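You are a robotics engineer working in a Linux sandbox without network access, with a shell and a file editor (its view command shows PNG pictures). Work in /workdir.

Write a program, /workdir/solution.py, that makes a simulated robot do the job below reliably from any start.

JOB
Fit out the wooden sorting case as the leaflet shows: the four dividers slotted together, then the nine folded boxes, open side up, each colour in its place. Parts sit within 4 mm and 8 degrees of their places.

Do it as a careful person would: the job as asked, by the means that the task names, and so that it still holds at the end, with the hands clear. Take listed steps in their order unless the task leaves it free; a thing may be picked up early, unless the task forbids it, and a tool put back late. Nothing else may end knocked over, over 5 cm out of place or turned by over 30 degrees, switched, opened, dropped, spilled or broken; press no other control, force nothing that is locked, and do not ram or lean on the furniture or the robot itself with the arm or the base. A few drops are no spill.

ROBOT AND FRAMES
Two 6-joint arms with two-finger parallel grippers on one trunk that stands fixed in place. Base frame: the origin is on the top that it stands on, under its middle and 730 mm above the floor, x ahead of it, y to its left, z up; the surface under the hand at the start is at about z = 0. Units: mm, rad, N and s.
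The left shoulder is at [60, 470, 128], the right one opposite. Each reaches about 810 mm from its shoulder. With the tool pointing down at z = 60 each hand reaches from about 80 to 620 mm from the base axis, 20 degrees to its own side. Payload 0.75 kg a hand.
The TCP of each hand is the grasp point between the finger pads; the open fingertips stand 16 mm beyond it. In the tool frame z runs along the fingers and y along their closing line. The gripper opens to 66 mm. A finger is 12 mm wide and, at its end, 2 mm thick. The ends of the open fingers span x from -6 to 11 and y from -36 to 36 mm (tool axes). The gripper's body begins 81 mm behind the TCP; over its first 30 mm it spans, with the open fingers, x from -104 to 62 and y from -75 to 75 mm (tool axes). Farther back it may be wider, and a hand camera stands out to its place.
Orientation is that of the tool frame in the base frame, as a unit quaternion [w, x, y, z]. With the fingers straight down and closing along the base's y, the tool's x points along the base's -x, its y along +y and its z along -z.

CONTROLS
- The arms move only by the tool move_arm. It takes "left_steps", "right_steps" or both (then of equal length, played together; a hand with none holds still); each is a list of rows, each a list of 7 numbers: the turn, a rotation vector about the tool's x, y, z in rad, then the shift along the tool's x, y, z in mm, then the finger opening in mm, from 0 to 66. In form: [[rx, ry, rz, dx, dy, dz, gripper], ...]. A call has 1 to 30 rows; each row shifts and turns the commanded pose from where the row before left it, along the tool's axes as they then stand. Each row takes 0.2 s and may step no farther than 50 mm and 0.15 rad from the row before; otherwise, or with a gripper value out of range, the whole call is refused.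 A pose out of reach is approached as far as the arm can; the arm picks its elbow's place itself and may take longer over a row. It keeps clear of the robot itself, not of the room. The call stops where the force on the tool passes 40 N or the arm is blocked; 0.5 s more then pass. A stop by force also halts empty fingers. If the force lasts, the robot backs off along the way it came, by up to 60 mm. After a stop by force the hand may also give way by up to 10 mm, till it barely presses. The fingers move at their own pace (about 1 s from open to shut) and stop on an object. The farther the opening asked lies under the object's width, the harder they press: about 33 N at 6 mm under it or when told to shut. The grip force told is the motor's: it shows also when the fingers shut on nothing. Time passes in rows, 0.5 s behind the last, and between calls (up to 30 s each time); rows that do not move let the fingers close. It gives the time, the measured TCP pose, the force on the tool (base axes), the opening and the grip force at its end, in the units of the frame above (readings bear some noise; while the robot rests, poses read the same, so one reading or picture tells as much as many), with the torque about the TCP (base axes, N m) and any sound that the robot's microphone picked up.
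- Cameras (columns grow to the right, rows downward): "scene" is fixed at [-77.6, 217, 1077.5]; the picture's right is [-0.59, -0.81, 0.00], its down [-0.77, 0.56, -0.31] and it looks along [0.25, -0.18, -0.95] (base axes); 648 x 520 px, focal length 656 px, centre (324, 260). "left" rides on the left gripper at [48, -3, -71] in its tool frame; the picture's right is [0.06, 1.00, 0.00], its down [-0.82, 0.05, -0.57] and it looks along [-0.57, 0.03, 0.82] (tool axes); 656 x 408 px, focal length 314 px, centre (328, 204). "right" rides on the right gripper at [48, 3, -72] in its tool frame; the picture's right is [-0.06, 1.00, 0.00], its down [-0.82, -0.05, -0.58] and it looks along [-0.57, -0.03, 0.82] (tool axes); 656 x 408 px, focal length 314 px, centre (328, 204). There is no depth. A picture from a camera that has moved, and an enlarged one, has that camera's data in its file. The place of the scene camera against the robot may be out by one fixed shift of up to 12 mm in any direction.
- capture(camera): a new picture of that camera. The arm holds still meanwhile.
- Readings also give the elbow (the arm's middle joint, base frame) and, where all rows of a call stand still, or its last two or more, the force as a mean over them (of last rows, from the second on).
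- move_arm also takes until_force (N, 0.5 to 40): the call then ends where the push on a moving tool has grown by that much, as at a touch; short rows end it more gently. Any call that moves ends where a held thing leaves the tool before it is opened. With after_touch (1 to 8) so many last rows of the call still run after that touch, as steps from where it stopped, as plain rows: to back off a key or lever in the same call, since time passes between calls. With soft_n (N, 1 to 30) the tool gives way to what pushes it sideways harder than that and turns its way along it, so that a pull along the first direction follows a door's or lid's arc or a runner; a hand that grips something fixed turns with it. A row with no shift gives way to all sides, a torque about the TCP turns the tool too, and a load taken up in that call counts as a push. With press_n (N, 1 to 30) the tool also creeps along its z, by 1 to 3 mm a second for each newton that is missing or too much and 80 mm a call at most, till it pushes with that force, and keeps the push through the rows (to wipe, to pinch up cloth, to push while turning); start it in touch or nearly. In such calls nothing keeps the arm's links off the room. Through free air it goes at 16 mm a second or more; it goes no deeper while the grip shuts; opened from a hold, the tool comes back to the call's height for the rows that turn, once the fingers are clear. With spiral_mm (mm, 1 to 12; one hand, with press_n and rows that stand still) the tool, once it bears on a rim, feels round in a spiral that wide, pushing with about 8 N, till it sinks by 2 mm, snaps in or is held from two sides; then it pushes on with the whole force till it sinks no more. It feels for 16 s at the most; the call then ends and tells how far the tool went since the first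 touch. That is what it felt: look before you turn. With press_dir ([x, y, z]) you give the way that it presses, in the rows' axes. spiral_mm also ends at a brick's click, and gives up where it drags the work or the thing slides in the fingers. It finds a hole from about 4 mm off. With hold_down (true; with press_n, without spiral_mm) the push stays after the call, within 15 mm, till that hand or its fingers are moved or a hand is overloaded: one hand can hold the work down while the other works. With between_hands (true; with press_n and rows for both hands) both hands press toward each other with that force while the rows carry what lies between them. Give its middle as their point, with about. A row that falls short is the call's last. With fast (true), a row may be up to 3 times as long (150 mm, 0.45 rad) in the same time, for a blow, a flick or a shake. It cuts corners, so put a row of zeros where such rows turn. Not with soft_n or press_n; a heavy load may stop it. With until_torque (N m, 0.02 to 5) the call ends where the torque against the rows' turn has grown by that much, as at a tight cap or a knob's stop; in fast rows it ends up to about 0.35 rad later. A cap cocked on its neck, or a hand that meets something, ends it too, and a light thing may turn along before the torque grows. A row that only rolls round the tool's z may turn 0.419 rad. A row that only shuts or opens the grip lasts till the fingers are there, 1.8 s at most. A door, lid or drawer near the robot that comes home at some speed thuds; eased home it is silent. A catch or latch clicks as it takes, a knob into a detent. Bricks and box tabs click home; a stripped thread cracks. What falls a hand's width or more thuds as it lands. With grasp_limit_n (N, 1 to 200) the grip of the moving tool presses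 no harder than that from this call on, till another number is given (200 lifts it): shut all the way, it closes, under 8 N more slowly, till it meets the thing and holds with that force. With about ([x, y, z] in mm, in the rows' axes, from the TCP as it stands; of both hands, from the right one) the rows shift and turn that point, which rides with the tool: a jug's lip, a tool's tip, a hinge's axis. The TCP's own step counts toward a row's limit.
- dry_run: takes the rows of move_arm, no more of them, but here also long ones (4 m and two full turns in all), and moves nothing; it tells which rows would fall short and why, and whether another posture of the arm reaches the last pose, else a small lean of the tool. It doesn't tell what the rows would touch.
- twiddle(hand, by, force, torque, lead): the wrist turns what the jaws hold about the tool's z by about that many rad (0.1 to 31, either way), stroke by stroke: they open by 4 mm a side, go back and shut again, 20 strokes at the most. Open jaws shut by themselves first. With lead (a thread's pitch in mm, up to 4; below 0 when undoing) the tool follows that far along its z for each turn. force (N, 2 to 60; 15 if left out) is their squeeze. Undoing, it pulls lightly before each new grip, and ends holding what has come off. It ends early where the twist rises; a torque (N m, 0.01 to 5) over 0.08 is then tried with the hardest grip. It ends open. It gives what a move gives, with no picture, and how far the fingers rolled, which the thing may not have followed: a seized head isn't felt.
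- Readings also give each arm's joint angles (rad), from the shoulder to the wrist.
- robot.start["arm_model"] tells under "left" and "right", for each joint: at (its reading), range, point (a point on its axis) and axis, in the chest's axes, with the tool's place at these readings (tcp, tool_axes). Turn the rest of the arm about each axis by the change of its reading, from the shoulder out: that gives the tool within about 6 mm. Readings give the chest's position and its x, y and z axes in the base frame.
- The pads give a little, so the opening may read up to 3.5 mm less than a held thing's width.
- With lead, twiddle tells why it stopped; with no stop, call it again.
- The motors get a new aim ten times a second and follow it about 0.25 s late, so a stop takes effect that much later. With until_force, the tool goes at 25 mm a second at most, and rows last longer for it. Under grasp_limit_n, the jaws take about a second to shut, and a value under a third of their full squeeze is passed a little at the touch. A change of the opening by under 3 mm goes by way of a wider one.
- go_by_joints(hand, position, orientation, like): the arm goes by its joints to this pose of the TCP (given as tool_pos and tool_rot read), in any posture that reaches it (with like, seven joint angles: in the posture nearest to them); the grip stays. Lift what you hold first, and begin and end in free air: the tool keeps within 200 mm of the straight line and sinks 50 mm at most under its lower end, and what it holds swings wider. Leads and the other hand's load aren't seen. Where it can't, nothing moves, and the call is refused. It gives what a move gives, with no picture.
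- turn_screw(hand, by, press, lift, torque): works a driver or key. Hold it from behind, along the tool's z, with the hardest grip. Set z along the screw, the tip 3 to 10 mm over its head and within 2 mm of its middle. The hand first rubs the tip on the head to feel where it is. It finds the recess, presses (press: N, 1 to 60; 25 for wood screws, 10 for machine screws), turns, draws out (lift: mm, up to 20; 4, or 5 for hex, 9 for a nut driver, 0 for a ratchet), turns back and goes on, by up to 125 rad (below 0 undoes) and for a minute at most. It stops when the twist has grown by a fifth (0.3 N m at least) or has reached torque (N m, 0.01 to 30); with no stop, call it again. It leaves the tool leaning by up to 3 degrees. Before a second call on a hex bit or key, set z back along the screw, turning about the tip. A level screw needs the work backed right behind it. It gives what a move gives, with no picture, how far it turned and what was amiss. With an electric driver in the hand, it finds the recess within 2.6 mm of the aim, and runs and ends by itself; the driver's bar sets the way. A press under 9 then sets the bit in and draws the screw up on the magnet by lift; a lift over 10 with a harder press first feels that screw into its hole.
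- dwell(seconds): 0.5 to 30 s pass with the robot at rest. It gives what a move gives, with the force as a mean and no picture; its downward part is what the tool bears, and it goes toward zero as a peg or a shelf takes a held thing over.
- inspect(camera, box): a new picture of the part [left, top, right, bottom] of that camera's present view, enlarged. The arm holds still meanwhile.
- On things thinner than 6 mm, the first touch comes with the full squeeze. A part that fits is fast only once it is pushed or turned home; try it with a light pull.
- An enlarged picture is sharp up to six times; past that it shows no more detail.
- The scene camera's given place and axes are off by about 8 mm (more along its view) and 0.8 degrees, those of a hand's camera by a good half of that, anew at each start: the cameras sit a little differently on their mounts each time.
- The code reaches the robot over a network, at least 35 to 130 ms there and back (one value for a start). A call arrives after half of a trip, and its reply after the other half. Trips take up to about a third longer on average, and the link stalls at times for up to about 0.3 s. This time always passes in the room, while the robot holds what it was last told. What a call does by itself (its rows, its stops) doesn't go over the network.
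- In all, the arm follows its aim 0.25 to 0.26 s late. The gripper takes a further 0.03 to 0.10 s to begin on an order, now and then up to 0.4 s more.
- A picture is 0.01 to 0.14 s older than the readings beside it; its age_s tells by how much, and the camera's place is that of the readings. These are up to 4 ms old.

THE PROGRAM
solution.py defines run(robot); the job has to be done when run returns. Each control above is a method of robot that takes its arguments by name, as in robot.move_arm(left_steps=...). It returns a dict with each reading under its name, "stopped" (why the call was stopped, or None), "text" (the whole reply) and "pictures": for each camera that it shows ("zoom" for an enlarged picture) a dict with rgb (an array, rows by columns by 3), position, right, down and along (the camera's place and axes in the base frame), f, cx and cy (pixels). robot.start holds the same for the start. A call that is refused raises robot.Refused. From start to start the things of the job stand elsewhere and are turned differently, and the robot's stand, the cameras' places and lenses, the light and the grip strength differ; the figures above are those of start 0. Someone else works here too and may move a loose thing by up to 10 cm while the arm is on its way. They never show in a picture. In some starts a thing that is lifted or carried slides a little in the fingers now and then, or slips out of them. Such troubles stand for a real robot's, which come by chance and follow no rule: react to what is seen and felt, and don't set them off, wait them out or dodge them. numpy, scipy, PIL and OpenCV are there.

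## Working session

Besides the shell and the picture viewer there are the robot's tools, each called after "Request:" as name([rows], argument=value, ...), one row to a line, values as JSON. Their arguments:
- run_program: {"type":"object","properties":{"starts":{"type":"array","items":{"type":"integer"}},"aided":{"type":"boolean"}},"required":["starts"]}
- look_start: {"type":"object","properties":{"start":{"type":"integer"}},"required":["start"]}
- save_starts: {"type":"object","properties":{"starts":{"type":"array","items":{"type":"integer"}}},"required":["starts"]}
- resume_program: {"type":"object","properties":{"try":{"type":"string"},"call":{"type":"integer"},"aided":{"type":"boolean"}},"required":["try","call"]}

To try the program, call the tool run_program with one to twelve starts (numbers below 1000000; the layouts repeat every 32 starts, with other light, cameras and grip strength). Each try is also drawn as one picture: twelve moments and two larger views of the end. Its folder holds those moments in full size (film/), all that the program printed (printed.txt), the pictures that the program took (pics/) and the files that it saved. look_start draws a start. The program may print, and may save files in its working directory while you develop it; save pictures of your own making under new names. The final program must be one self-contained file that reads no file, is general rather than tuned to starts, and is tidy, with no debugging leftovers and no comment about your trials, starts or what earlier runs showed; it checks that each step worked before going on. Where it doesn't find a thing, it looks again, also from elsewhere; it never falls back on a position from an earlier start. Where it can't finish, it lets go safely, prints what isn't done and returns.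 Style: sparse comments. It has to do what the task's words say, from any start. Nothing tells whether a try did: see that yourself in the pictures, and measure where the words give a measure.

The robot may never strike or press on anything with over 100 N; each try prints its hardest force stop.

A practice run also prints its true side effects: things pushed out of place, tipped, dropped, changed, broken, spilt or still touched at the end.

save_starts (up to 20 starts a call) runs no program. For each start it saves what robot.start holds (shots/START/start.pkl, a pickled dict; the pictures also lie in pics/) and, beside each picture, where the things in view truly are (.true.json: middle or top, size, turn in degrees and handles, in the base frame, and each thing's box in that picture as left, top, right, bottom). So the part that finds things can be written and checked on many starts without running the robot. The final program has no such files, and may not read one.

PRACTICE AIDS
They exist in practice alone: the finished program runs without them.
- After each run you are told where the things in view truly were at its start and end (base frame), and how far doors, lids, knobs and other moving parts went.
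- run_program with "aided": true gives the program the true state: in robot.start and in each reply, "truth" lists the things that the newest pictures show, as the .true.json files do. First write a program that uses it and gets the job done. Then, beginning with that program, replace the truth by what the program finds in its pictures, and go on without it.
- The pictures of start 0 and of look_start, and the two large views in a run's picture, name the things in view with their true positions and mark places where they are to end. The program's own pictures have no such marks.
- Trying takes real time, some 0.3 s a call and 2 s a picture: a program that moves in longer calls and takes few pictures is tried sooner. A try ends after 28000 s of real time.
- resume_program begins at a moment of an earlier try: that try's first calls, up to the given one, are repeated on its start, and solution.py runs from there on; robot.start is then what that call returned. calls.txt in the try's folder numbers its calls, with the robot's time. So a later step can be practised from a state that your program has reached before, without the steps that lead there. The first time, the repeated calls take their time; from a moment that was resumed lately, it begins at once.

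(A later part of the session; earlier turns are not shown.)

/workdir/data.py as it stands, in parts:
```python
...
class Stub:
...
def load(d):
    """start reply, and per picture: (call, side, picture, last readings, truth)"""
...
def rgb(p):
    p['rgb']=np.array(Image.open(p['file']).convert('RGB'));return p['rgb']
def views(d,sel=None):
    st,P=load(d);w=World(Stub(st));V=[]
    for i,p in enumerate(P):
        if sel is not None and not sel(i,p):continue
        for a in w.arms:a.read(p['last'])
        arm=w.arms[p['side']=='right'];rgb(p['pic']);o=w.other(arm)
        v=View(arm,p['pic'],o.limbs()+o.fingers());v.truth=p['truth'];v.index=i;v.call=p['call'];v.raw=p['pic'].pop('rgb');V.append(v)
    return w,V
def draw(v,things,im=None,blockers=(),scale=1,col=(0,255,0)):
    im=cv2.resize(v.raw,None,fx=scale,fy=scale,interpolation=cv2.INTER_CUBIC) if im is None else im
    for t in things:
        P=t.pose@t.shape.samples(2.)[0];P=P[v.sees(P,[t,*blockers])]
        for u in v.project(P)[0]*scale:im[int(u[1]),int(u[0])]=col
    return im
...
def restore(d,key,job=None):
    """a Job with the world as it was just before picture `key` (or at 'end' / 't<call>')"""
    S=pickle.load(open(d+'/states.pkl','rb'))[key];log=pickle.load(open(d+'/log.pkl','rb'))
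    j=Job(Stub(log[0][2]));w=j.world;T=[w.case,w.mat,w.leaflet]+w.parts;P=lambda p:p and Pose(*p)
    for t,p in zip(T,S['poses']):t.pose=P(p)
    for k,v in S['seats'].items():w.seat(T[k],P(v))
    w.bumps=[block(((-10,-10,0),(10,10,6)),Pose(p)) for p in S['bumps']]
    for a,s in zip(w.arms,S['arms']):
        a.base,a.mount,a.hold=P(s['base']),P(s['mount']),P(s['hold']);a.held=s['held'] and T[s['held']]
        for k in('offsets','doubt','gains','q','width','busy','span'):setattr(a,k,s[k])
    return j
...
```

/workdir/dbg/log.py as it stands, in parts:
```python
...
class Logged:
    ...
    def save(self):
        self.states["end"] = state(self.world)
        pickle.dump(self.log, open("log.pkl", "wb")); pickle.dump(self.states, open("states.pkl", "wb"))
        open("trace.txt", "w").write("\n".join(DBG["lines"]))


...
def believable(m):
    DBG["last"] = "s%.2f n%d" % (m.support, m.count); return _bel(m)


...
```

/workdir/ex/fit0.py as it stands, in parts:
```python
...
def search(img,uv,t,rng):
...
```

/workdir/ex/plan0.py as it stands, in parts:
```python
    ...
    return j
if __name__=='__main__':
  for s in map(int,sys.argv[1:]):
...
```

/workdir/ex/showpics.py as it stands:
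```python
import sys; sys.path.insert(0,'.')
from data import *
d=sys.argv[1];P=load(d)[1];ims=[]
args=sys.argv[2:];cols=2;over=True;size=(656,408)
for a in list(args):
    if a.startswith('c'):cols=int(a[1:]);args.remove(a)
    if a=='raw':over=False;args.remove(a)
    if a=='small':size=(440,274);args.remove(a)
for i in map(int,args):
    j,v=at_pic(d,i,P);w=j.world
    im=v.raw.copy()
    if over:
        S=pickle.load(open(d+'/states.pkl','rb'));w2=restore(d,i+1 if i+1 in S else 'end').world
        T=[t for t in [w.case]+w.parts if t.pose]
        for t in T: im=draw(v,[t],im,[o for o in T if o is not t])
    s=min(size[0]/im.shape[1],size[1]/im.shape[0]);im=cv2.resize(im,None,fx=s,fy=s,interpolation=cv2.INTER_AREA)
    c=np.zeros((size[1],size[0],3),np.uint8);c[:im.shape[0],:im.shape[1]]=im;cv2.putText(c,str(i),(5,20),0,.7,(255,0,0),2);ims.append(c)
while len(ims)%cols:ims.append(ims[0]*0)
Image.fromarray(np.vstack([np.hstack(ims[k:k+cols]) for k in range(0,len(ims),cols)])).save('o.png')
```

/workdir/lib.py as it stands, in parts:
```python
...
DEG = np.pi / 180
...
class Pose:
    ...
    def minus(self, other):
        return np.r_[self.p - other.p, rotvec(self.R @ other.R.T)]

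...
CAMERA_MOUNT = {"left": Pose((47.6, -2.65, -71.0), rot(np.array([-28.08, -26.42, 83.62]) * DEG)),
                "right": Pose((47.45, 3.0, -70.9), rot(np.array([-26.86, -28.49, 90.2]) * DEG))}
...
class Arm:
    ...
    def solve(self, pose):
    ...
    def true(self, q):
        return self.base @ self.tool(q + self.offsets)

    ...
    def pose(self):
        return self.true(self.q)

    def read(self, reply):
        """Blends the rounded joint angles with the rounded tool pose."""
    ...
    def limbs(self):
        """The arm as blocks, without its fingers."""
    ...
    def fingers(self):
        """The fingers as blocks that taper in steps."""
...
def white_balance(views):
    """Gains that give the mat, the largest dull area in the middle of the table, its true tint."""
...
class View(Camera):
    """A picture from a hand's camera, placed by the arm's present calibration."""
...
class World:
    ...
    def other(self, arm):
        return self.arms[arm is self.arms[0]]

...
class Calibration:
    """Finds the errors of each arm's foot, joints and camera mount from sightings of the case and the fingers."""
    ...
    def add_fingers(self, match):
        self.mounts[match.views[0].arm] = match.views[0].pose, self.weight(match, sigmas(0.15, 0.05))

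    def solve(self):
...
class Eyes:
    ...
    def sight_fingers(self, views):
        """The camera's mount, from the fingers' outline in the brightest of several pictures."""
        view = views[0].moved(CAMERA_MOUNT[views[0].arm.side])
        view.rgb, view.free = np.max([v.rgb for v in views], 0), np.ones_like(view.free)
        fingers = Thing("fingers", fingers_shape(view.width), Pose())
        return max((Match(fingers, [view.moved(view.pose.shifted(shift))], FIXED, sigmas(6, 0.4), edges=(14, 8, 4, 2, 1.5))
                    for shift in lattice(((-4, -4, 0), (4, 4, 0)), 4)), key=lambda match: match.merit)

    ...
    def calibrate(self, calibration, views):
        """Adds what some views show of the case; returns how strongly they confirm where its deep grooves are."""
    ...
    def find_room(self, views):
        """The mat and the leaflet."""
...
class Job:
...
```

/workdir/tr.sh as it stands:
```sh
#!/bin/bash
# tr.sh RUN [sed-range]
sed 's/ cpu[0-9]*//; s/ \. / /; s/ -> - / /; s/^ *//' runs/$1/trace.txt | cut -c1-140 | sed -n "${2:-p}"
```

View /workdir/o1.png

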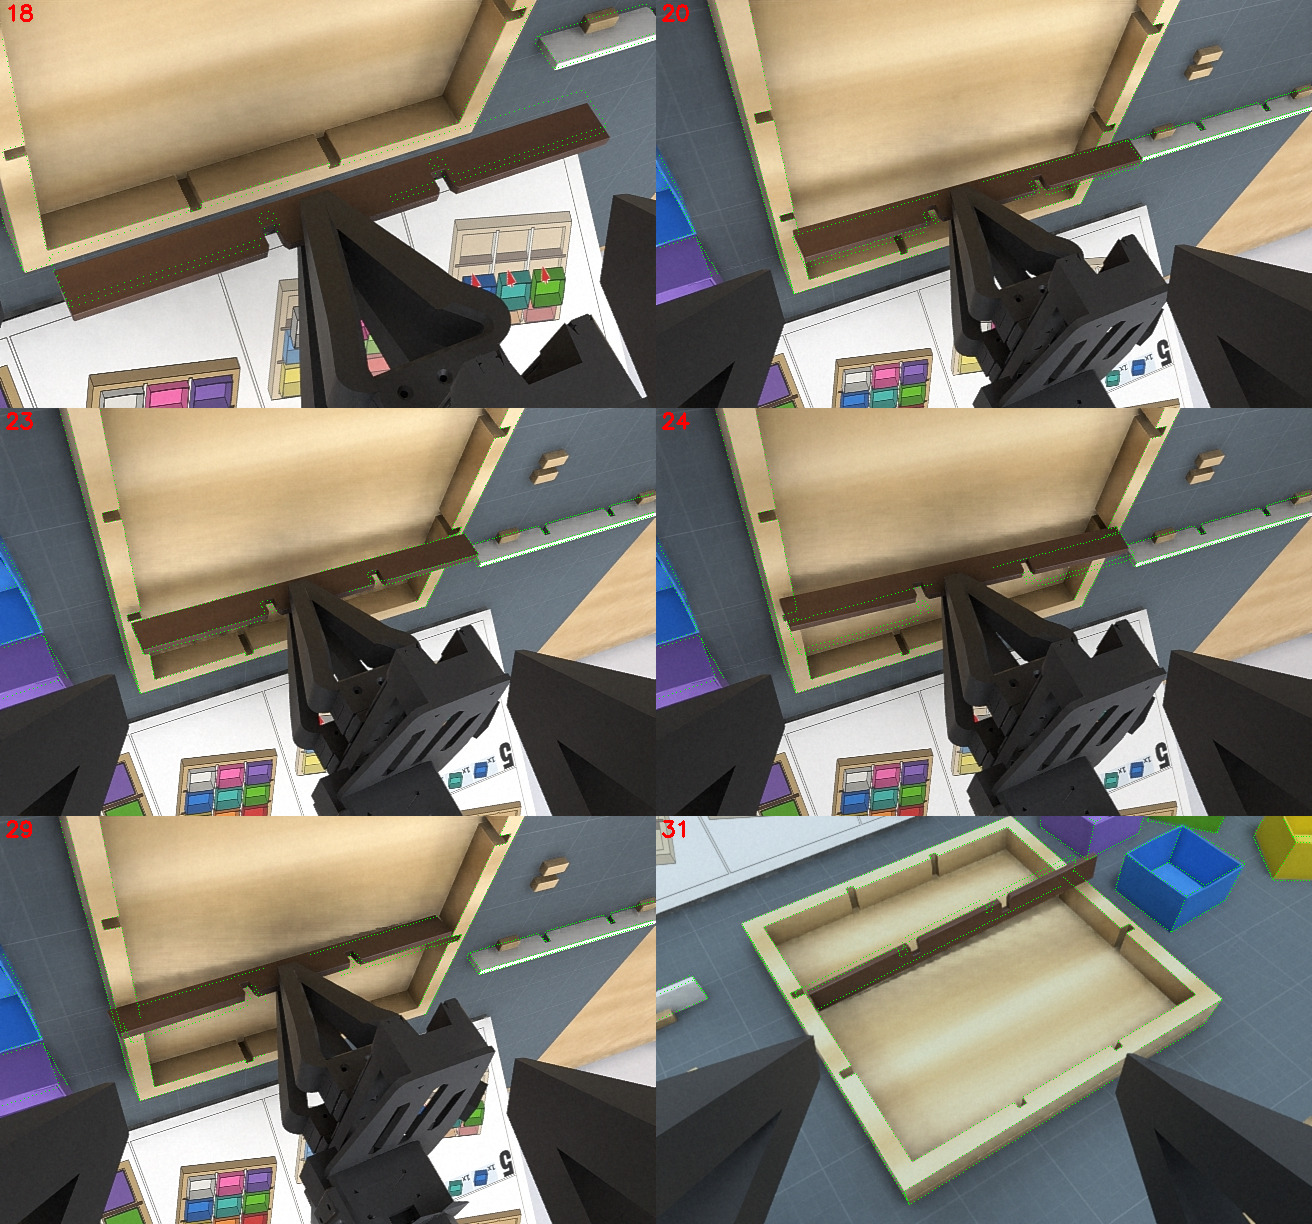

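View /workdir/o2.png

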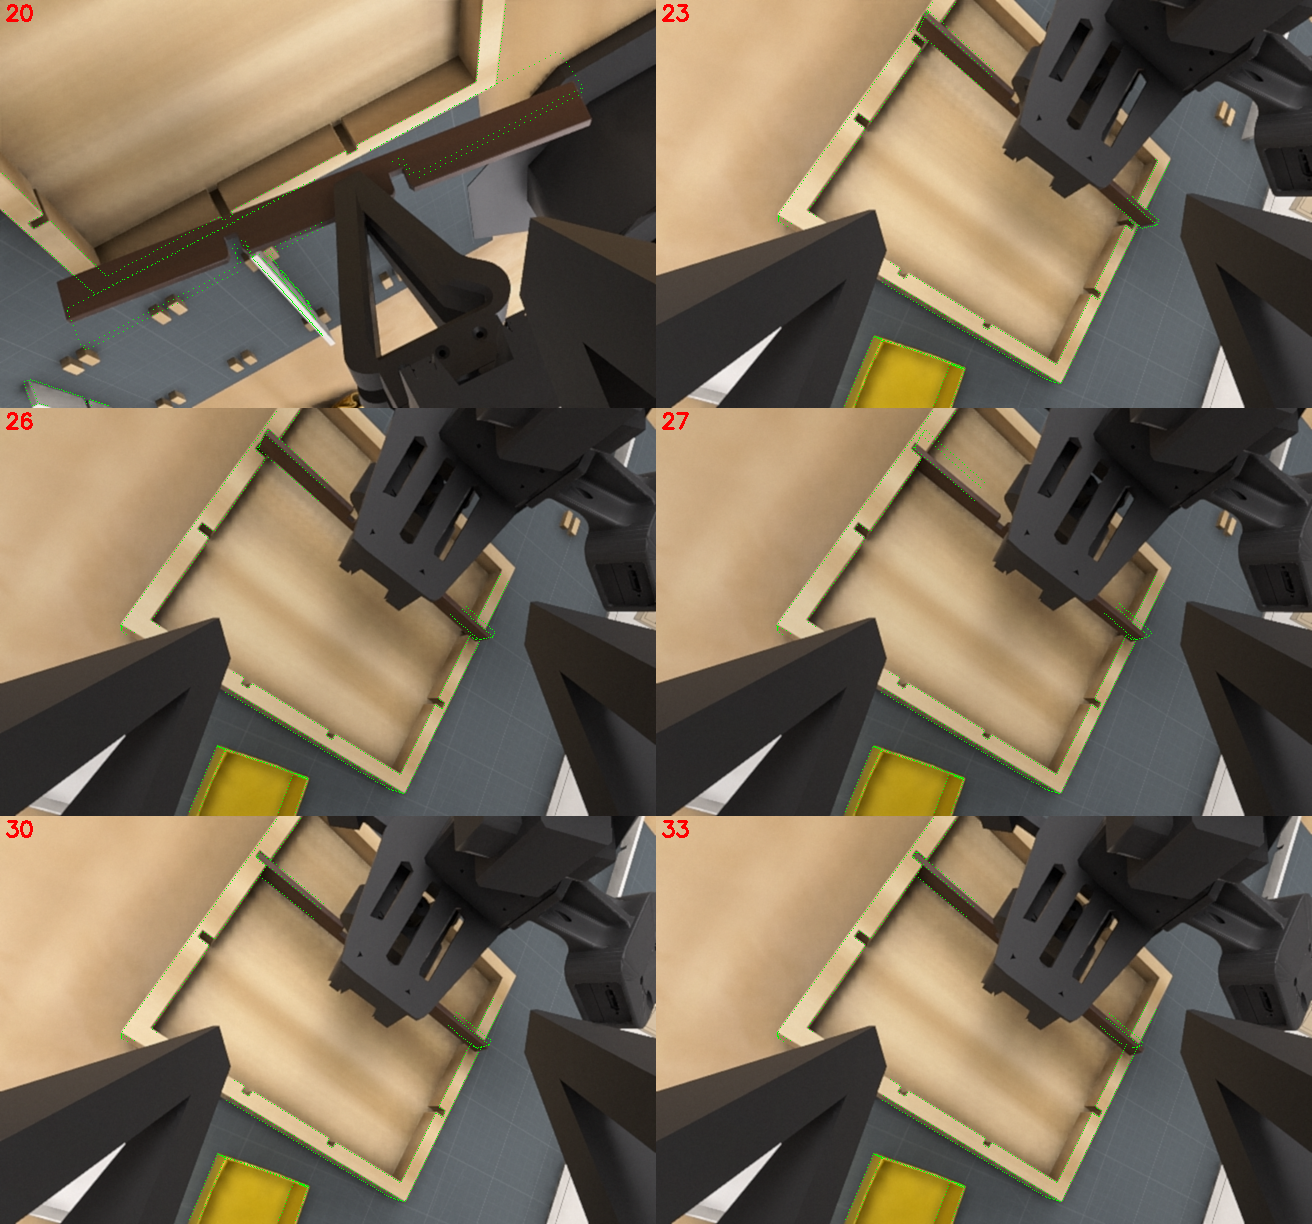

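```bash
cd /workdir && grep get_bearings runs/017_start10/trace.txt runs/017_start29/trace.txt; python ex/showpics.py runs/017_start10 small c3 0 1 2 3 4 5 6 7 8 9 10 11 12 13 14 && cp o.png o1.png && python ex/showpics.py runs/017_start29 small c3 0 1 2 3 4 5 6 7 8 9 10 11 12 13 14 && cp o.png o2.png; ls ex; ls runs/017_start10/pics | head -5
```

```text
runs/017_start10/trace.txt:  90.4 c40 p15 cpu31 get_bearings -> False []
runs/017_start10/trace.txt: 202.0 c78 p31 cpu58 get_bearings -> False []
runs/017_start10/trace.txt: 309.7 c116 p47 cpu87 get_bearings -> False []
runs/017_start29/trace.txt:  90.2 c40 p15 cpu27 get_bearings -> False []
runs/017_start29/trace.txt: 195.0 c78 p31 cpu51 get_bearings -> False []
runs/017_start29/trace.txt: 296.7 c116 p47 cpu78 get_bearings -> False []
R.npy
base.py
cal006.pkl
cal006b.pkl
cal1.pkl
casestat.py
col.pkl
col.py
dbg2.py
dbg3.py
fing.pkl
fing.py
fit0.py
id.py
kin.py
kin0.py
lag2.py
lagcheck.py
land2.py
land3.py
maps.py
mount.py
owncase.py
perch.py
perch2.py
plan0.py
showpics.py
strips.py
t1.py
t10.py
t11.py
t2.py
t3.py
t4.py
t5.py
t6.py
t7.py
t8.py
t9.py
000_left.json
000_left.png
000_right.json
000_right.png
000_scene.json
```

View /workdir/o1.png

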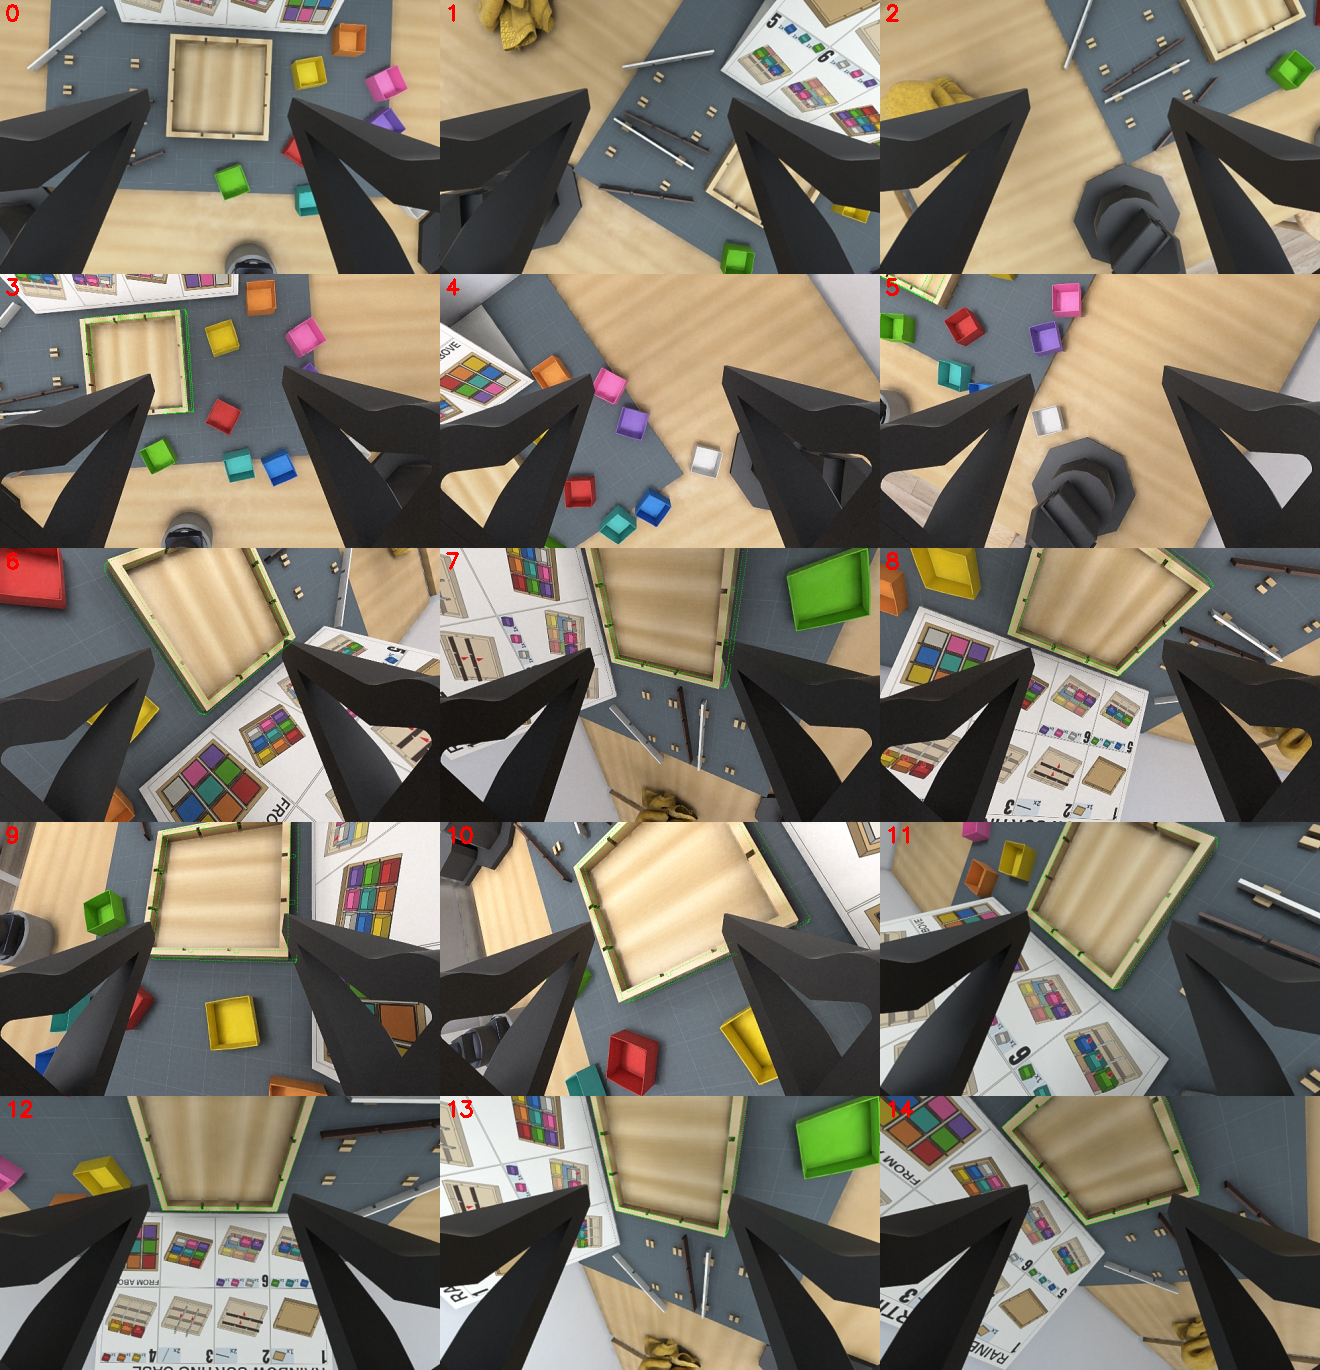

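```bash
cd /workdir && cat > ex/recal.py <<'EOF'
import sys; sys.path.insert(0,'.')
from data import *
import lib
def replay(d,n=None,verbose=True):
    st,P=load(d);j=Job(Stub(st));w=j.world;e=j.eyes;cal=Calibration(w)
    S=pickle.load(open(d+'/states.pkl','rb'))
    if n is None:
        import re
        n=int(re.search(r' p(\d+) cpu\d+ get_bearings',open(d+'/trace.txt').read())[1])+1
    def view(i):
        p=P[i]
        for a in w.arms:a.read(p['last'])
        arm=w.arms[p['side']=='right'];rgb(p['pic']);o=w.other(arm)
        v=View(arm,p['pic'],o.limbs()+o.fingers());v.raw=p['pic']['rgb'];v.index=i;return v
    V=[];M={}
    sc=e.sight_case
    def spy(v):
        m=sc(v);M[v.index]=m;return m
    e.sight_case=spy
    for k,arm in enumerate(w.arms):
        own=[view(3*k+i) for i in range(3)];arm.gains=white_balance(own);f=e.sight_fingers(own)
        if verbose:print('fingers',f.support,f.views[0].pose.minus(CAMERA_MOUNT[arm.side])*[1,1,1,57.3,57.3,57.3])
        if f.support>.7:cal.add_fingers(f);cal.solve();arm.doubt=.014
        e.calibrate(cal,own);V+=own
    e.find_room(V)
    for i in range(6,n):
        v=view(i);e.calibrate(cal,[v]);V.append(v)
    if verbose:
        ok=[i for i in M if M[i]]
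        for i,s,mf in zip(ok,cal.sightings,cal.misfits):
            arm,q,cam,W=s;off=(w.case.pose@cam).minus(arm.true(q)@arm.mount)
            print(i,arm.side,'s%.2f n%d'%(M[i].support,M[i].count),'misfit %.0f'%mf,off*[1,1,1,57.3,57.3,57.3],'q',q)
        print('missing',[i for i in M if not M[i]])
        for er in cal.errors:print('base',er[:3],er[3:6]/DEG,'joints',er[6:12]/DEG,'mount',er[12:15],er[15:]/DEG)
    return j,cal,V,M
if __name__=='__main__':
    for d in sys.argv[1:]:print(d);replay('runs/'+d)
EOF
python ex/recal.py 017_start10 017_start29 017_start2
```

```text
017_start10
fingers 0.9715620375190037 [-0.27 -0.07 -1.28  0.13 -0.36 -0.18]
fingers 0.8176720105837355 [ 0.03 -4.02  1.34 -0.57  0.17 -1.41]
0 left s0.95 n271 misfit 2 [-0.62 -0.58 -0.47  0.1  -0.08  0.02] q [-1.32  0.19  1.02  0.6   1.73  1.98]
2 left s0.84 n141 misfit 16 [ 6.13 -1.58  2.77  0.24  0.71 -0.13] q [ 0.41 -0.82  1.9  -0.48  1.65 -2.35]
3 right s0.88 n192 misfit 4 [ 1.72 -0.06  0.58 -0.04  0.11  0.02] q [ 1.32  0.19  1.02 -0.6   1.73 -1.98]
5 right s0.84 n85 misfit 58 [10.74  5.96  5.95 -0.71  1.75  0.08] q [-0.4  -0.82  1.9   0.48  1.65  2.35]
6 right s0.84 n284 misfit 17 [ 1.93  0.34  0.53 -0.15  0.28  0.02] q [0.65 0.4  1.31 0.74 1.24 0.84]
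7 right s0.92 n256 misfit 79 [-2.76  0.02  0.84 -0.14  0.06  0.03] q [ 1.41  0.62  0.81 -0.54  1.57 -0.22]
8 right s0.97 n270 misfit 90 [-2.61  2.28  0.63 -0.19  0.15  0.04] q [ 1.25  0.5   0.92 -0.24  1.45  0.64]
9 right s0.89 n287 misfit 220 [ 6.51 -0.56 -1.53 -0.01  0.26 -0.05] q [0.59 0.53 1.16 0.84 1.29 1.95]
10 right s0.93 n328 misfit 315 [ 6.22 -2.6  -2.12  0.1   0.18  0.  ] q [0.72 0.47 1.39 0.78 0.98 2.46]
11 left s0.92 n283 misfit 1 [0.13 0.25 0.1  0.03 0.02 0.01] q [-0.31  0.16  1.65 -0.8   1.44 -0.54]
12 left s0.96 n225 misfit 1 [ 0.11  0.25 -0.23 -0.02 -0.03  0.  ] q [-1.23  0.2   1.35  0.3   1.5  -1.2 ]
13 left s0.96 n236 misfit 2 [-0.19 -0.17  0.4  -0.01 -0.02 -0.01] q [-1.34  0.3   1.29  0.49  1.47 -2.82]
14 left s0.96 n263 misfit 1 [-0.11  0.06 -0.   -0.05  0.01  0.02] q [-1.27  0.39  1.1   0.36  1.61 -2.21]
15 left s0.96 n241 misfit 2 [ 0.27  0.4   0.45 -0.02  0.11 -0.07] q [-1.34  0.42  1.11  0.5   1.76 -0.26]
missing [1, 4]
base [-0.12  3.81  1.27] [ 0.16  0.06 -0.  ] joints [-0.57 -0.22  0.35  0.69 -1.2   0.06] mount [-0.22  0.29 -1.36] [ 0.3  -0.34 -0.1 ]
base [ 0.12 -3.81  9.39] [-0.06 -0.17 -0.  ] joints [-0.64  0.55 -0.99  1.55  1.75  2.17] mount [ 0.19 -2.8   0.96] [-0.27  0.16 -1.24]
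017_start29
fingers 0.9790538771209935 [-8.08 -1.2   6.79 -0.15  0.18 -0.29]
fingers 0.818449360489984 [ 5.07 -5.94  2.95 -0.68  0.16 -1.98]
0 left s0.91 n221 misfit 1 [-0.71  0.27 -0.45 -0.02 -0.12  0.03] q [-1.32  0.19  1.02  0.59  1.73  1.98]
1 left s0.84 n182 misfit 50 [ 20.73 -15.3    4.96   2.16   2.78  -0.17] q [-0.93 -0.34  1.62  0.61  1.74  1.83]
2 left s0.91 n192 misfit 10 [ 3.47 -1.46  1.86  0.19  0.37 -0.08] q [ 0.41 -0.82  1.9  -0.48  1.65 -2.35]
3 right s0.88 n107 misfit 16 [ 1.76  1.45  0.34 -0.02  0.35  0.05] q [ 1.32  0.2   1.   -0.59  1.73 -1.98]
6 right s0.88 n299 misfit 295 [ 7.83  0.75 -2.79  0.1   0.38  0.06] q [0.77 0.74 0.8  0.86 1.28 2.2 ]
7 right s0.93 n276 misfit 219 [-1.09  5.79  3.35 -0.38  0.33 -0.06] q [ 1.3   0.64  0.73 -0.08  1.28  1.65]
8 right s0.86 n285 misfit 30 [ 2.31  1.34  0.19 -0.17  0.25  0.1 ] q [0.82 0.63 0.92 0.78 1.25 1.07]
9 right s0.93 n262 misfit 53 [-1.61 -1.15  0.64 -0.15  0.03 -0.15] q [ 1.36  0.75  0.54 -0.31  1.49 -0.8 ]
10 right s0.95 n284 misfit 48 [-0.77 -1.64  0.79 -0.15 -0.03  0.06] q [ 1.37  0.71  0.89 -0.45  1.11 -1.12]
11 right s0.88 n316 misfit 297 [ 6.33 -2.33 -2.93  0.08  0.07  0.01] q [ 0.89  0.6   0.92  0.54  1.13 -2.88]
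12 left s0.94 n257 misfit 3 [-0.09 -0.17  0.85  0.12  0.04 -0.  ] q [-0.1  -0.03  1.79 -0.59  1.62  0.  ]
13 left s0.94 n309 misfit 2 [-0.36  0.18 -0.16 -0.03 -0.02 -0.01] q [-0.04  0.24  1.58 -0.75  1.76 -1.09]
14 left s0.95 n242 misfit 2 [-0.28 -0.   -0.25 -0.02 -0.07 -0.05] q [-1.28  0.21  1.35  0.35  1.78 -1.3 ]
15 left s0.96 n282 misfit 1 [ 0.14  0.4   0.29 -0.06  0.06 -0.01] q [-1.37  0.4   1.19  0.52  1.99 -0.33]
missing [4, 5]
base [0.2  3.26 0.37] [ 0.01 -0.14  0.  ] joints [ 0.34 -0.1   0.27 -1.12  0.53  5.45] mount [-7.98 -1.    6.79] [-0.02  0.26 -0.24]
base [-0.2  -3.26  8.28] [-0.63 -0.63  0.  ] joints [ 1.8   0.13 -0.65 -3.83  0.12  5.62] mount [ 5.32 -4.45  2.56] [-0.3   0.15 -1.69]
017_start2
fingers 0.9925359379223383 [ 4.45 -1.38  1.63 -0.16 -0.57 -0.23]
fingers 0.9927811064115063 [-0.73  0.13 -0.57  0.18 -0.21  0.29]
0 left s0.92 n236 misfit 0 [-0.11  0.02  0.03  0.02 -0.03  0.03] q [-1.32  0.19  1.03  0.6   1.73  1.98]
1 left s0.89 n110 misfit 6 [ 3.44 -4.91  2.05  0.64  0.49 -0.12] q [-0.94 -0.33  1.61  0.61  1.74  1.82]
2 left s0.82 n129 misfit 3 [ 0.34 -0.25  0.54  0.08  0.    0.08] q [ 0.41 -0.81  1.9  -0.48  1.66 -2.36]
3 right s0.85 n178 misfit 1 [-0.21  0.71  0.05 -0.07 -0.06  0.01] q [ 1.32  0.19  1.02 -0.6   1.74 -1.98]
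6 right s0.90 n313 misfit 0 [-0.21  0.    0.13 -0.02 -0.01 -0.01] q [0.62 0.56 1.1  0.96 1.42 1.58]
7 right s0.94 n267 misfit 1 [-0.24 -0.06  0.01  0.02  0.01  0.04] q [ 1.32  0.54  0.81 -0.17  1.58  0.82]
8 right s0.95 n285 misfit 0 [ 0.13 -0.08 -0.08 -0.    0.02 -0.01] q [ 1.34  0.78  0.57 -0.3   1.67  0.33]
9 right s0.95 n283 misfit 0 [ 0.03  0.1   0.07 -0.02 -0.03  0.01] q [ 1.33  0.76  0.62 -0.26  1.56  1.83]
10 right s0.95 n213 misfit 3 [-0.46 -0.55 -0.57  0.06 -0.17  0.05] q [ 1.29  0.61  0.68 -0.16  1.51  2.83]
11 right s0.94 n274 misfit 4 [ 0.11  0.35  0.49 -0.04  0.09 -0.1 ] q [ 1.37  0.56  1.02 -0.36  1.25  2.46]
12 left s0.93 n281 misfit 2 [-0.1   0.3   0.14 -0.   -0.02 -0.03] q [-0.48 -0.37  2.15 -0.69  1.06 -0.66]
13 left s0.89 n297 misfit 1 [-0.02 -0.27 -0.12 -0.01  0.01  0.  ] q [-0.45 -0.5   2.34 -0.79  0.79 -2.74]
14 left s0.94 n270 misfit 2 [ 0.29 -0.36  0.38  0.05  0.12  0.01] q [-1.04 -0.55  2.28 -0.    0.72 -2.  ]
15 left s0.93 n250 misfit 1 [-0.09  0.26 -0.3  -0.04 -0.07 -0.03] q [-1.01 -0.43  2.12 -0.05  0.91 -1.44]
missing [4, 5]
base [ 0.1  -1.9   1.04] [ 0.46  0.29 -0.  ] joints [-0.32 -0.13 -0.45  2.31  1.54  2.01] mount [ 4.45 -0.99  1.59] [ 0.05 -0.55 -0.12]
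base [-0.1  1.9  1.3] [-0.23 -0.47  0.  ] joints [ 1.39  0.25  0.45 -3.05 -1.8  -4.53] mount [-0.7  -0.09 -0.58] [ 0.02 -0.19  0.21]
```

```bash
cd /workdir && cat > ex/fing2.py <<'EOF'
import sys; sys.path.insert(0,'.')
from data import *
ims=[]
for d in sys.argv[1:]:
    w,V=views('runs/'+d,lambda i,p:i<6);j=Job(Stub(load('runs/'+d)[0]))
    for k in (0,1):
        own=V[3*k:3*k+3];f=j.eyes.sight_fingers(own);v=f.views[0]
        print(d,k,'%.2f'%f.support,f.count,'%.1f'%f.strain,own[0].width,v.pose.minus(CAMERA_MOUNT[v.arm.side])*[1,1,1,57.3,57.3,57.3])
        if f.support<.95:
            v.raw=np.clip(v.rgb,0,255).astype(np.uint8);ims.append(draw(v,[f.thing],scale=2))
if ims:Image.fromarray(np.vstack(ims[:2])).save('o.png')
EOF
python ex/fing2.py 017_start10 017_start29 $(cd runs; ls -d 017_* 016_* | grep -v -e start10 -e start29)
```

```text
017_start10 0 0.97 146 1.1 66.0 [-0.27 -0.07 -1.28  0.13 -0.36 -0.18]
017_start10 1 0.82 146 14.7 66.0 [ 0.03 -4.02  1.34 -0.57  0.17 -1.41]
017_start29 0 0.98 146 2.6 66.0 [-8.08 -1.2   6.79 -0.15  0.18 -0.29]
017_start29 1 0.82 146 28.0 66.0 [ 5.07 -5.94  2.95 -0.68  0.16 -1.98]
016_start0 0 0.97 146 1.7 66.1 [-5.25 -3.74 -2.45  0.22 -0.26 -0.24]
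016_start0 1 0.99 146 2.1 66.1 [ 3.27  0.18 -4.81  0.34 -0.07  0.34]
016_start2 0 0.99 146 2.8 65.9 [ 4.46 -1.37  1.63 -0.15 -0.57 -0.23]
016_start2 1 0.99 146 1.3 65.9 [-0.73  0.15 -0.57  0.19 -0.21  0.29]
016_start3 0 0.99 146 3.0 66.0 [ 3.67 -1.41 -5.8  -0.52  0.18 -0.01]
016_start3 1 0.99 146 4.2 66.0 [-0.82  0.42 -2.22  0.26 -0.42  0.57]
016_start5 0 0.97 146 1.4 65.9 [-1.45 -0.92  3.87 -0.14  0.24 -0.16]
016_start5 1 0.97 146 0.7 65.9 [ 6.15  0.31 -1.78  0.04 -0.03  0.28]
017_start11 0 0.98 146 0.6 66.0 [-2.36  0.57  2.6  -0.18 -0.06 -0.1 ]
017_start11 1 0.98 146 1.4 66.0 [ 1.25 -0.33 -5.7   0.25  0.09 -0.1 ]
017_start16 0 0.99 146 1.8 66.0 [-3.3   3.65  1.1  -0.22 -0.46 -0.15]
017_start16 1 0.99 146 2.9 66.0 [ 3.49  0.78 -1.47  0.23  0.09 -0.58]
017_start2 0 0.99 146 2.6 65.9 [ 4.45 -1.38  1.63 -0.16 -0.57 -0.23]
017_start2 1 0.99 146 1.5 65.9 [-0.73  0.13 -0.57  0.18 -0.21  0.29]
017_start23 0 1.00 146 1.7 66.0 [ 5.05  0.6  -5.27 -0.14 -0.33 -0.11]
017_start23 1 1.00 146 0.9 66.0 [ 2.61 -5.04 -2.22  0.15  0.23  0.11]
017_start25 0 0.97 146 1.8 66.0 [-1.18  2.91 -1.14 -0.25  0.1  -0.44]
017_start25 1 0.98 146 2.9 66.0 [-0.29  3.17 -3.65  0.57 -0.05 -0.16]
017_start4 0 0.97 146 1.2 65.9 [ 0.72 -1.23 -0.52  0.09 -0.36 -0.08]
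017_start4 1 0.99 146 1.0 65.9 [-5.4  -5.26  0.89  0.04 -0.27  0.25]
017_start6 0 0.97 146 1.5 66.0 [ 5.18 -0.96 -2.65 -0.21  0.35 -0.15]
017_start6 1 0.99 146 3.4 66.0 [-0.73 -0.32  4.41  0.31 -0.52  0.17]
017_start7 0 0.99 146 0.9 66.0 [-3.6  -1.67  4.14 -0.23 -0.01 -0.04]
017_start7 1 1.00 146 3.6 66.0 [ 3.94 -0.36 -3.21  0.37 -0.52  0.34]
017_start8 0 0.99 146 3.4 66.0 [-1.23 -0.44  5.28 -0.49 -0.   -0.23]
017_start8 1 0.99 146 3.3 66.0 [-2.15 -2.28 -1.9  -0.41  0.15  0.54]
017_start9 0 0.99 146 2.3 66.0 [-1.2   0.2   0.39 -0.4  -0.12 -0.43]
017_start9 1 0.99 146 4.3 66.0 [-9.28  3.88  9.42  0.4  -0.02 -0.11]
```

View /workdir/o.png

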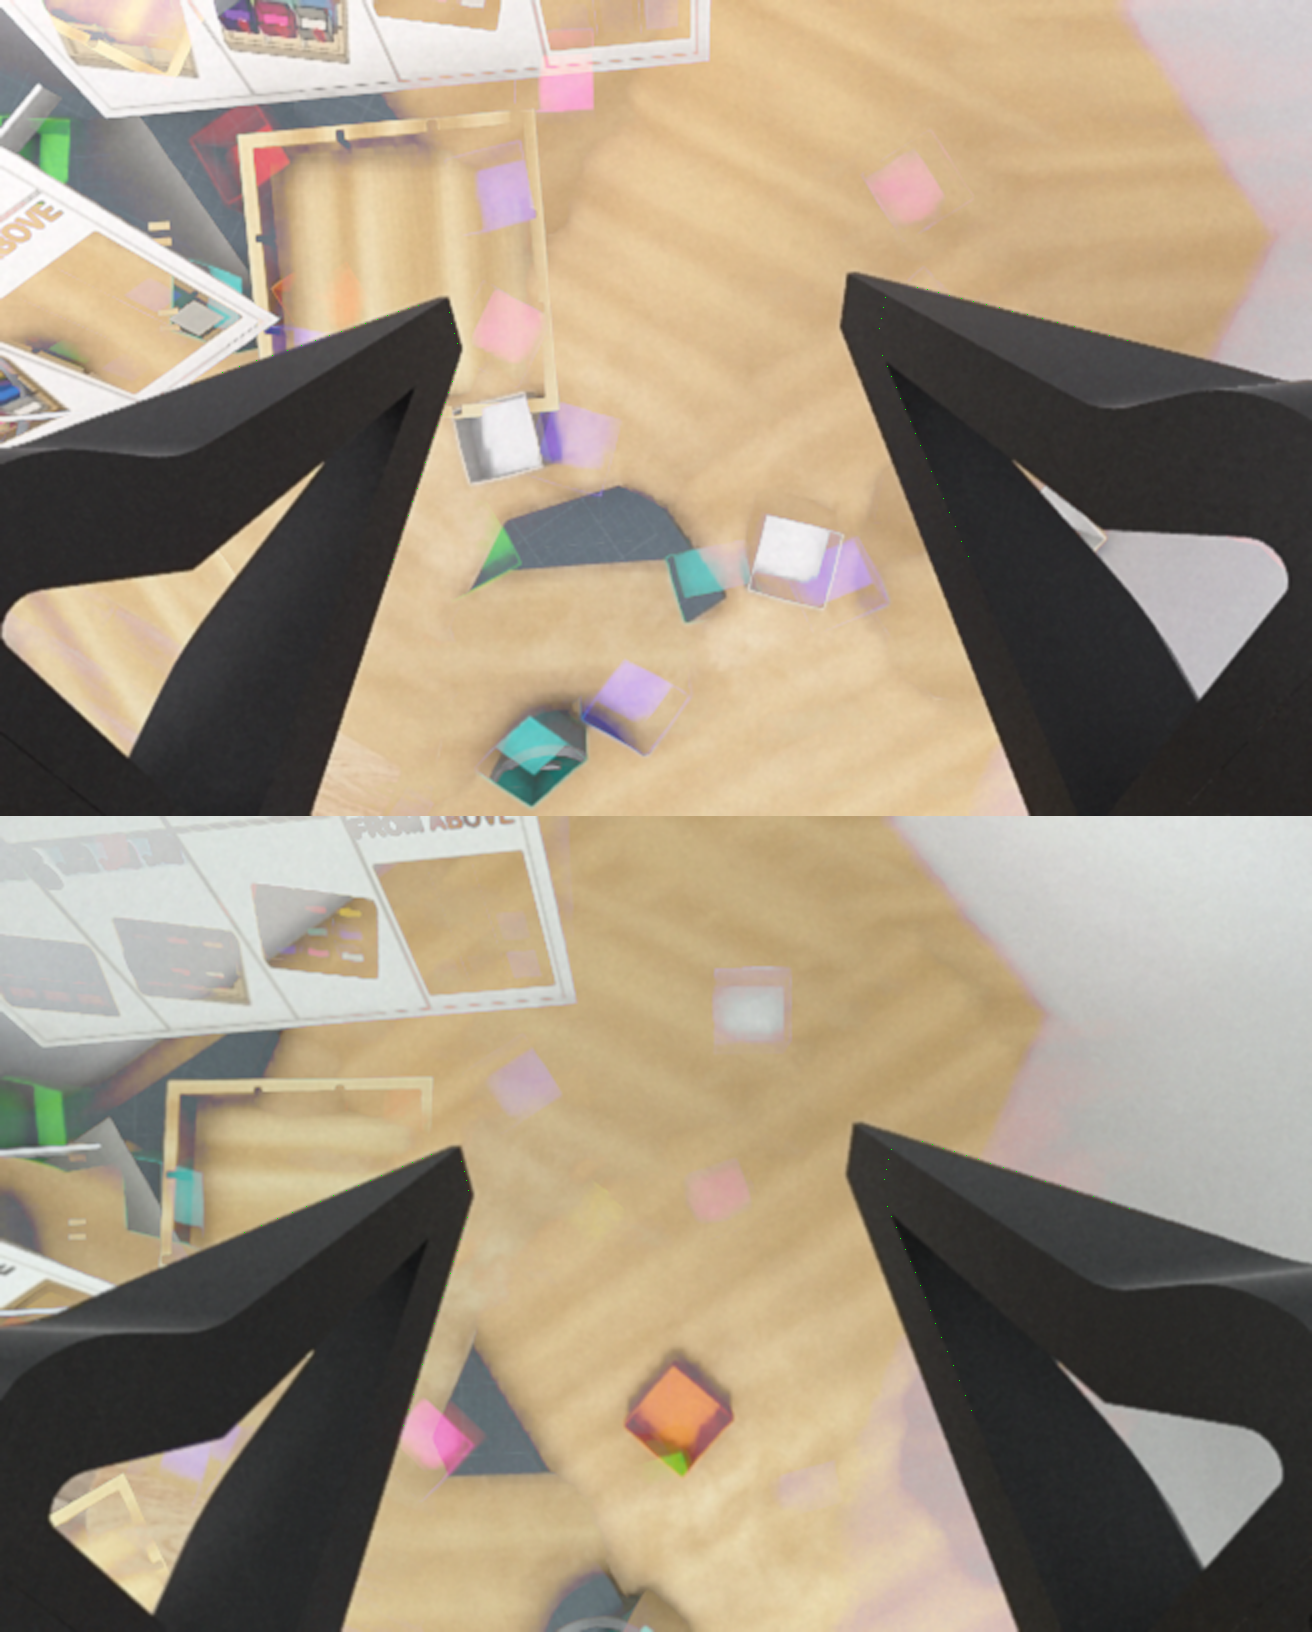

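```bash
cd /workdir && ./tr.sh 017_start11 '19,90p' | cut -c1-150 | grep -v -e settle -e slide -e check_hold; python ex/showpics.py runs/017_start11 small c3 0 1 2 28 29 30 31 32 33; python -c "
from PIL import Image
a=Image.open('o.png');b=Image.open('runs/017_start11/pics/000_scene.png');c=Image.new('RGB',(a.width+b.width,a.height));c.paste(a,(0,0));c.paste(b,(a.width,0));c.save('o.png')"
```

```text
86.4 c38 p14 track dark divider -> True (155.4 303.3 14.2 y72.2 t1) s0.80 n160
86.4 c38 p14 find dark divider -> True (155.4 303.3 14.2 y72.2 t1)
86.4 c38 p14 find dark divider -> False -
86.4 c38 p14 track white divider -> True (426.5 333.1 16.2 y98.4 t0) s0.89 n316
86.4 c38 p14 find white divider -> True (426.5 333.1 16.2 y98.4 t0)
86.4 c38 p14 track white divider -> True (248.4 265.3 18.3 y89.4 t0) s0.76 n209
86.4 c38 p14 find white divider -> True (248.4 265.3 18.3 y89.4 t0)
86.4 c38 p14 get_bearings -> True ['dark divider']
86.4 c38 p14 > fit dark divider
86.4 c38 p14 > pick dark divider .
86.4 c38 p14 route dark divider -> plan 1.6 left g0.0 open16 (247.9 1.8 23.0 y-14.0 t0) 
86.4 c38 p14 > locate dark divider left
109.6 c40 p15 track dark divider -> True (156.5 303.6 15.4 y72.5 t0) s0.86 n166
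109.6 c40 p15 route dark divider -> plan 1.6 left g0.0 open16 (247.9 1.8 23.0 y-14.0 t0) 
113.8 c42 p16 track dark divider -> True (156.4 303.3 15.8 y72.4 t0) s0.80 n411
119.6 c45 p16 shut left dark divider 4.0 w3.6 (3.9 -0.0 13.2 y-0.0 t180)
121.9 c46 p16 > slot_in left (0.0 30.7 14.0 y0.0 t0)
128.3 c48 p16 watch_slot left (262.7 61.3 23.0 y-14.0 t0) [  64.8 -261.2  191.1]
128.3 c50 p18 track case -> True (256.2 31.7 9.1 y-14.0 t0) s0.95 n212
132.6 c53 p19 watch_slot left (263.6 61.5 23.1 y-14.0 t0) [  56.8 -224.4  239.9]
145.4 c64 p23 perch dark divider (263.6 61.5 23.1 y-14.0 t0) -> True ('s0.83 n180', array([[-0.4, -0.4, 15.7],       [-0.4, -0.9, 15.7]]))
145.4 c64 p23 is_home dark divider -> False (-0.4 29.9 29.7 y-0.2 t1)
147.0 c65 p23 shut left dark divider 4.0 w3.6 (5.9 -0.0 14.3 y0.0 t180)
149.4 c66 p23 > slot_in left (0.0 30.7 14.0 y0.0 t0)
155.8 c69 p23 watch_slot left (263.6 61.5 23.1 y-14.0 t0) [  65.5 -259.8  192.2]
155.8 c71 p25 track case -> True (255.7 31.5 9.1 y-14.1 t0) s0.95 n174
159.7 c74 p26 watch_slot left (263.1 61.3 23.1 y-14.1 t0) [  56.2 -224.7  240.3]
196.9 c99 p30 perch dark divider (263.1 61.3 23.1 y-14.1 t0) -> True ('s0.84 n186', array([[-0.4,  0.8,  0.2],       [-0.4,  0.8,  0. ]]))
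196.9 c99 p30 is_home dark divider -> True (-0.0 30.7 14.0 y-0.0 t0)
200.2 c101 p30 > fit dark divider
200.2 c101 p30 > seek dark divider
200.2 c101 p30 > locate dark divider
214.5 c109 p33 find dark divider -> False -
231.5 c116 p36 find dark divider -> False -
231.5 c116 p36 ! locate the dark divider is not to be seen
231.5 c116 p36 ! seek the dark divider is not to be seen
231.5 c116 p36 > recover dark divider
231.5 c116 p36 > seek dark divider
231.5 c116 p36 > locate dark divider
253.0 c124 p39 track dark divider -> False (345.1 -256.3 14.0 y156.4 t81) None
253.0 c124 p39 find dark divider -> True (345.1 -256.3 14.0 y156.4 t81)
259.1 c126 p40 track dark divider -> False (345.1 -256.3 14.0 y156.4 t81) s0.26 n104
259.1 c126 p40 find dark divider -> False (345.1 -256.3 14.0 y156.4 t81)
260.8 c128 p41 track dark divider -> False (345.1 -256.3 14.0 y156.4 t81) s0.18 n58
260.8 c128 p41 find dark divider -> False (345.1 -256.3 14.0 y156.4 t81)
262.3 c130 p42 track dark divider -> False (345.1 -256.3 14.0 y156.4 t81) s0.30 n86
262.3 c130 p42 find dark divider -> False (345.1 -256.3 14.0 y156.4 t81)
262.3 c130 p42 is_home dark divider -> False (156.7 -257.5 4.3 y170.5 t81)
262.3 c130 p42 > pick dark divider .
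262.3 c130 p42 ! route no hand can get at the dark divider
262.3 c130 p42 ! pick no hand can get at the dark divider
262.3 c130 p42 > recover dark divider
262.3 c130 p42 > seek dark divider
```

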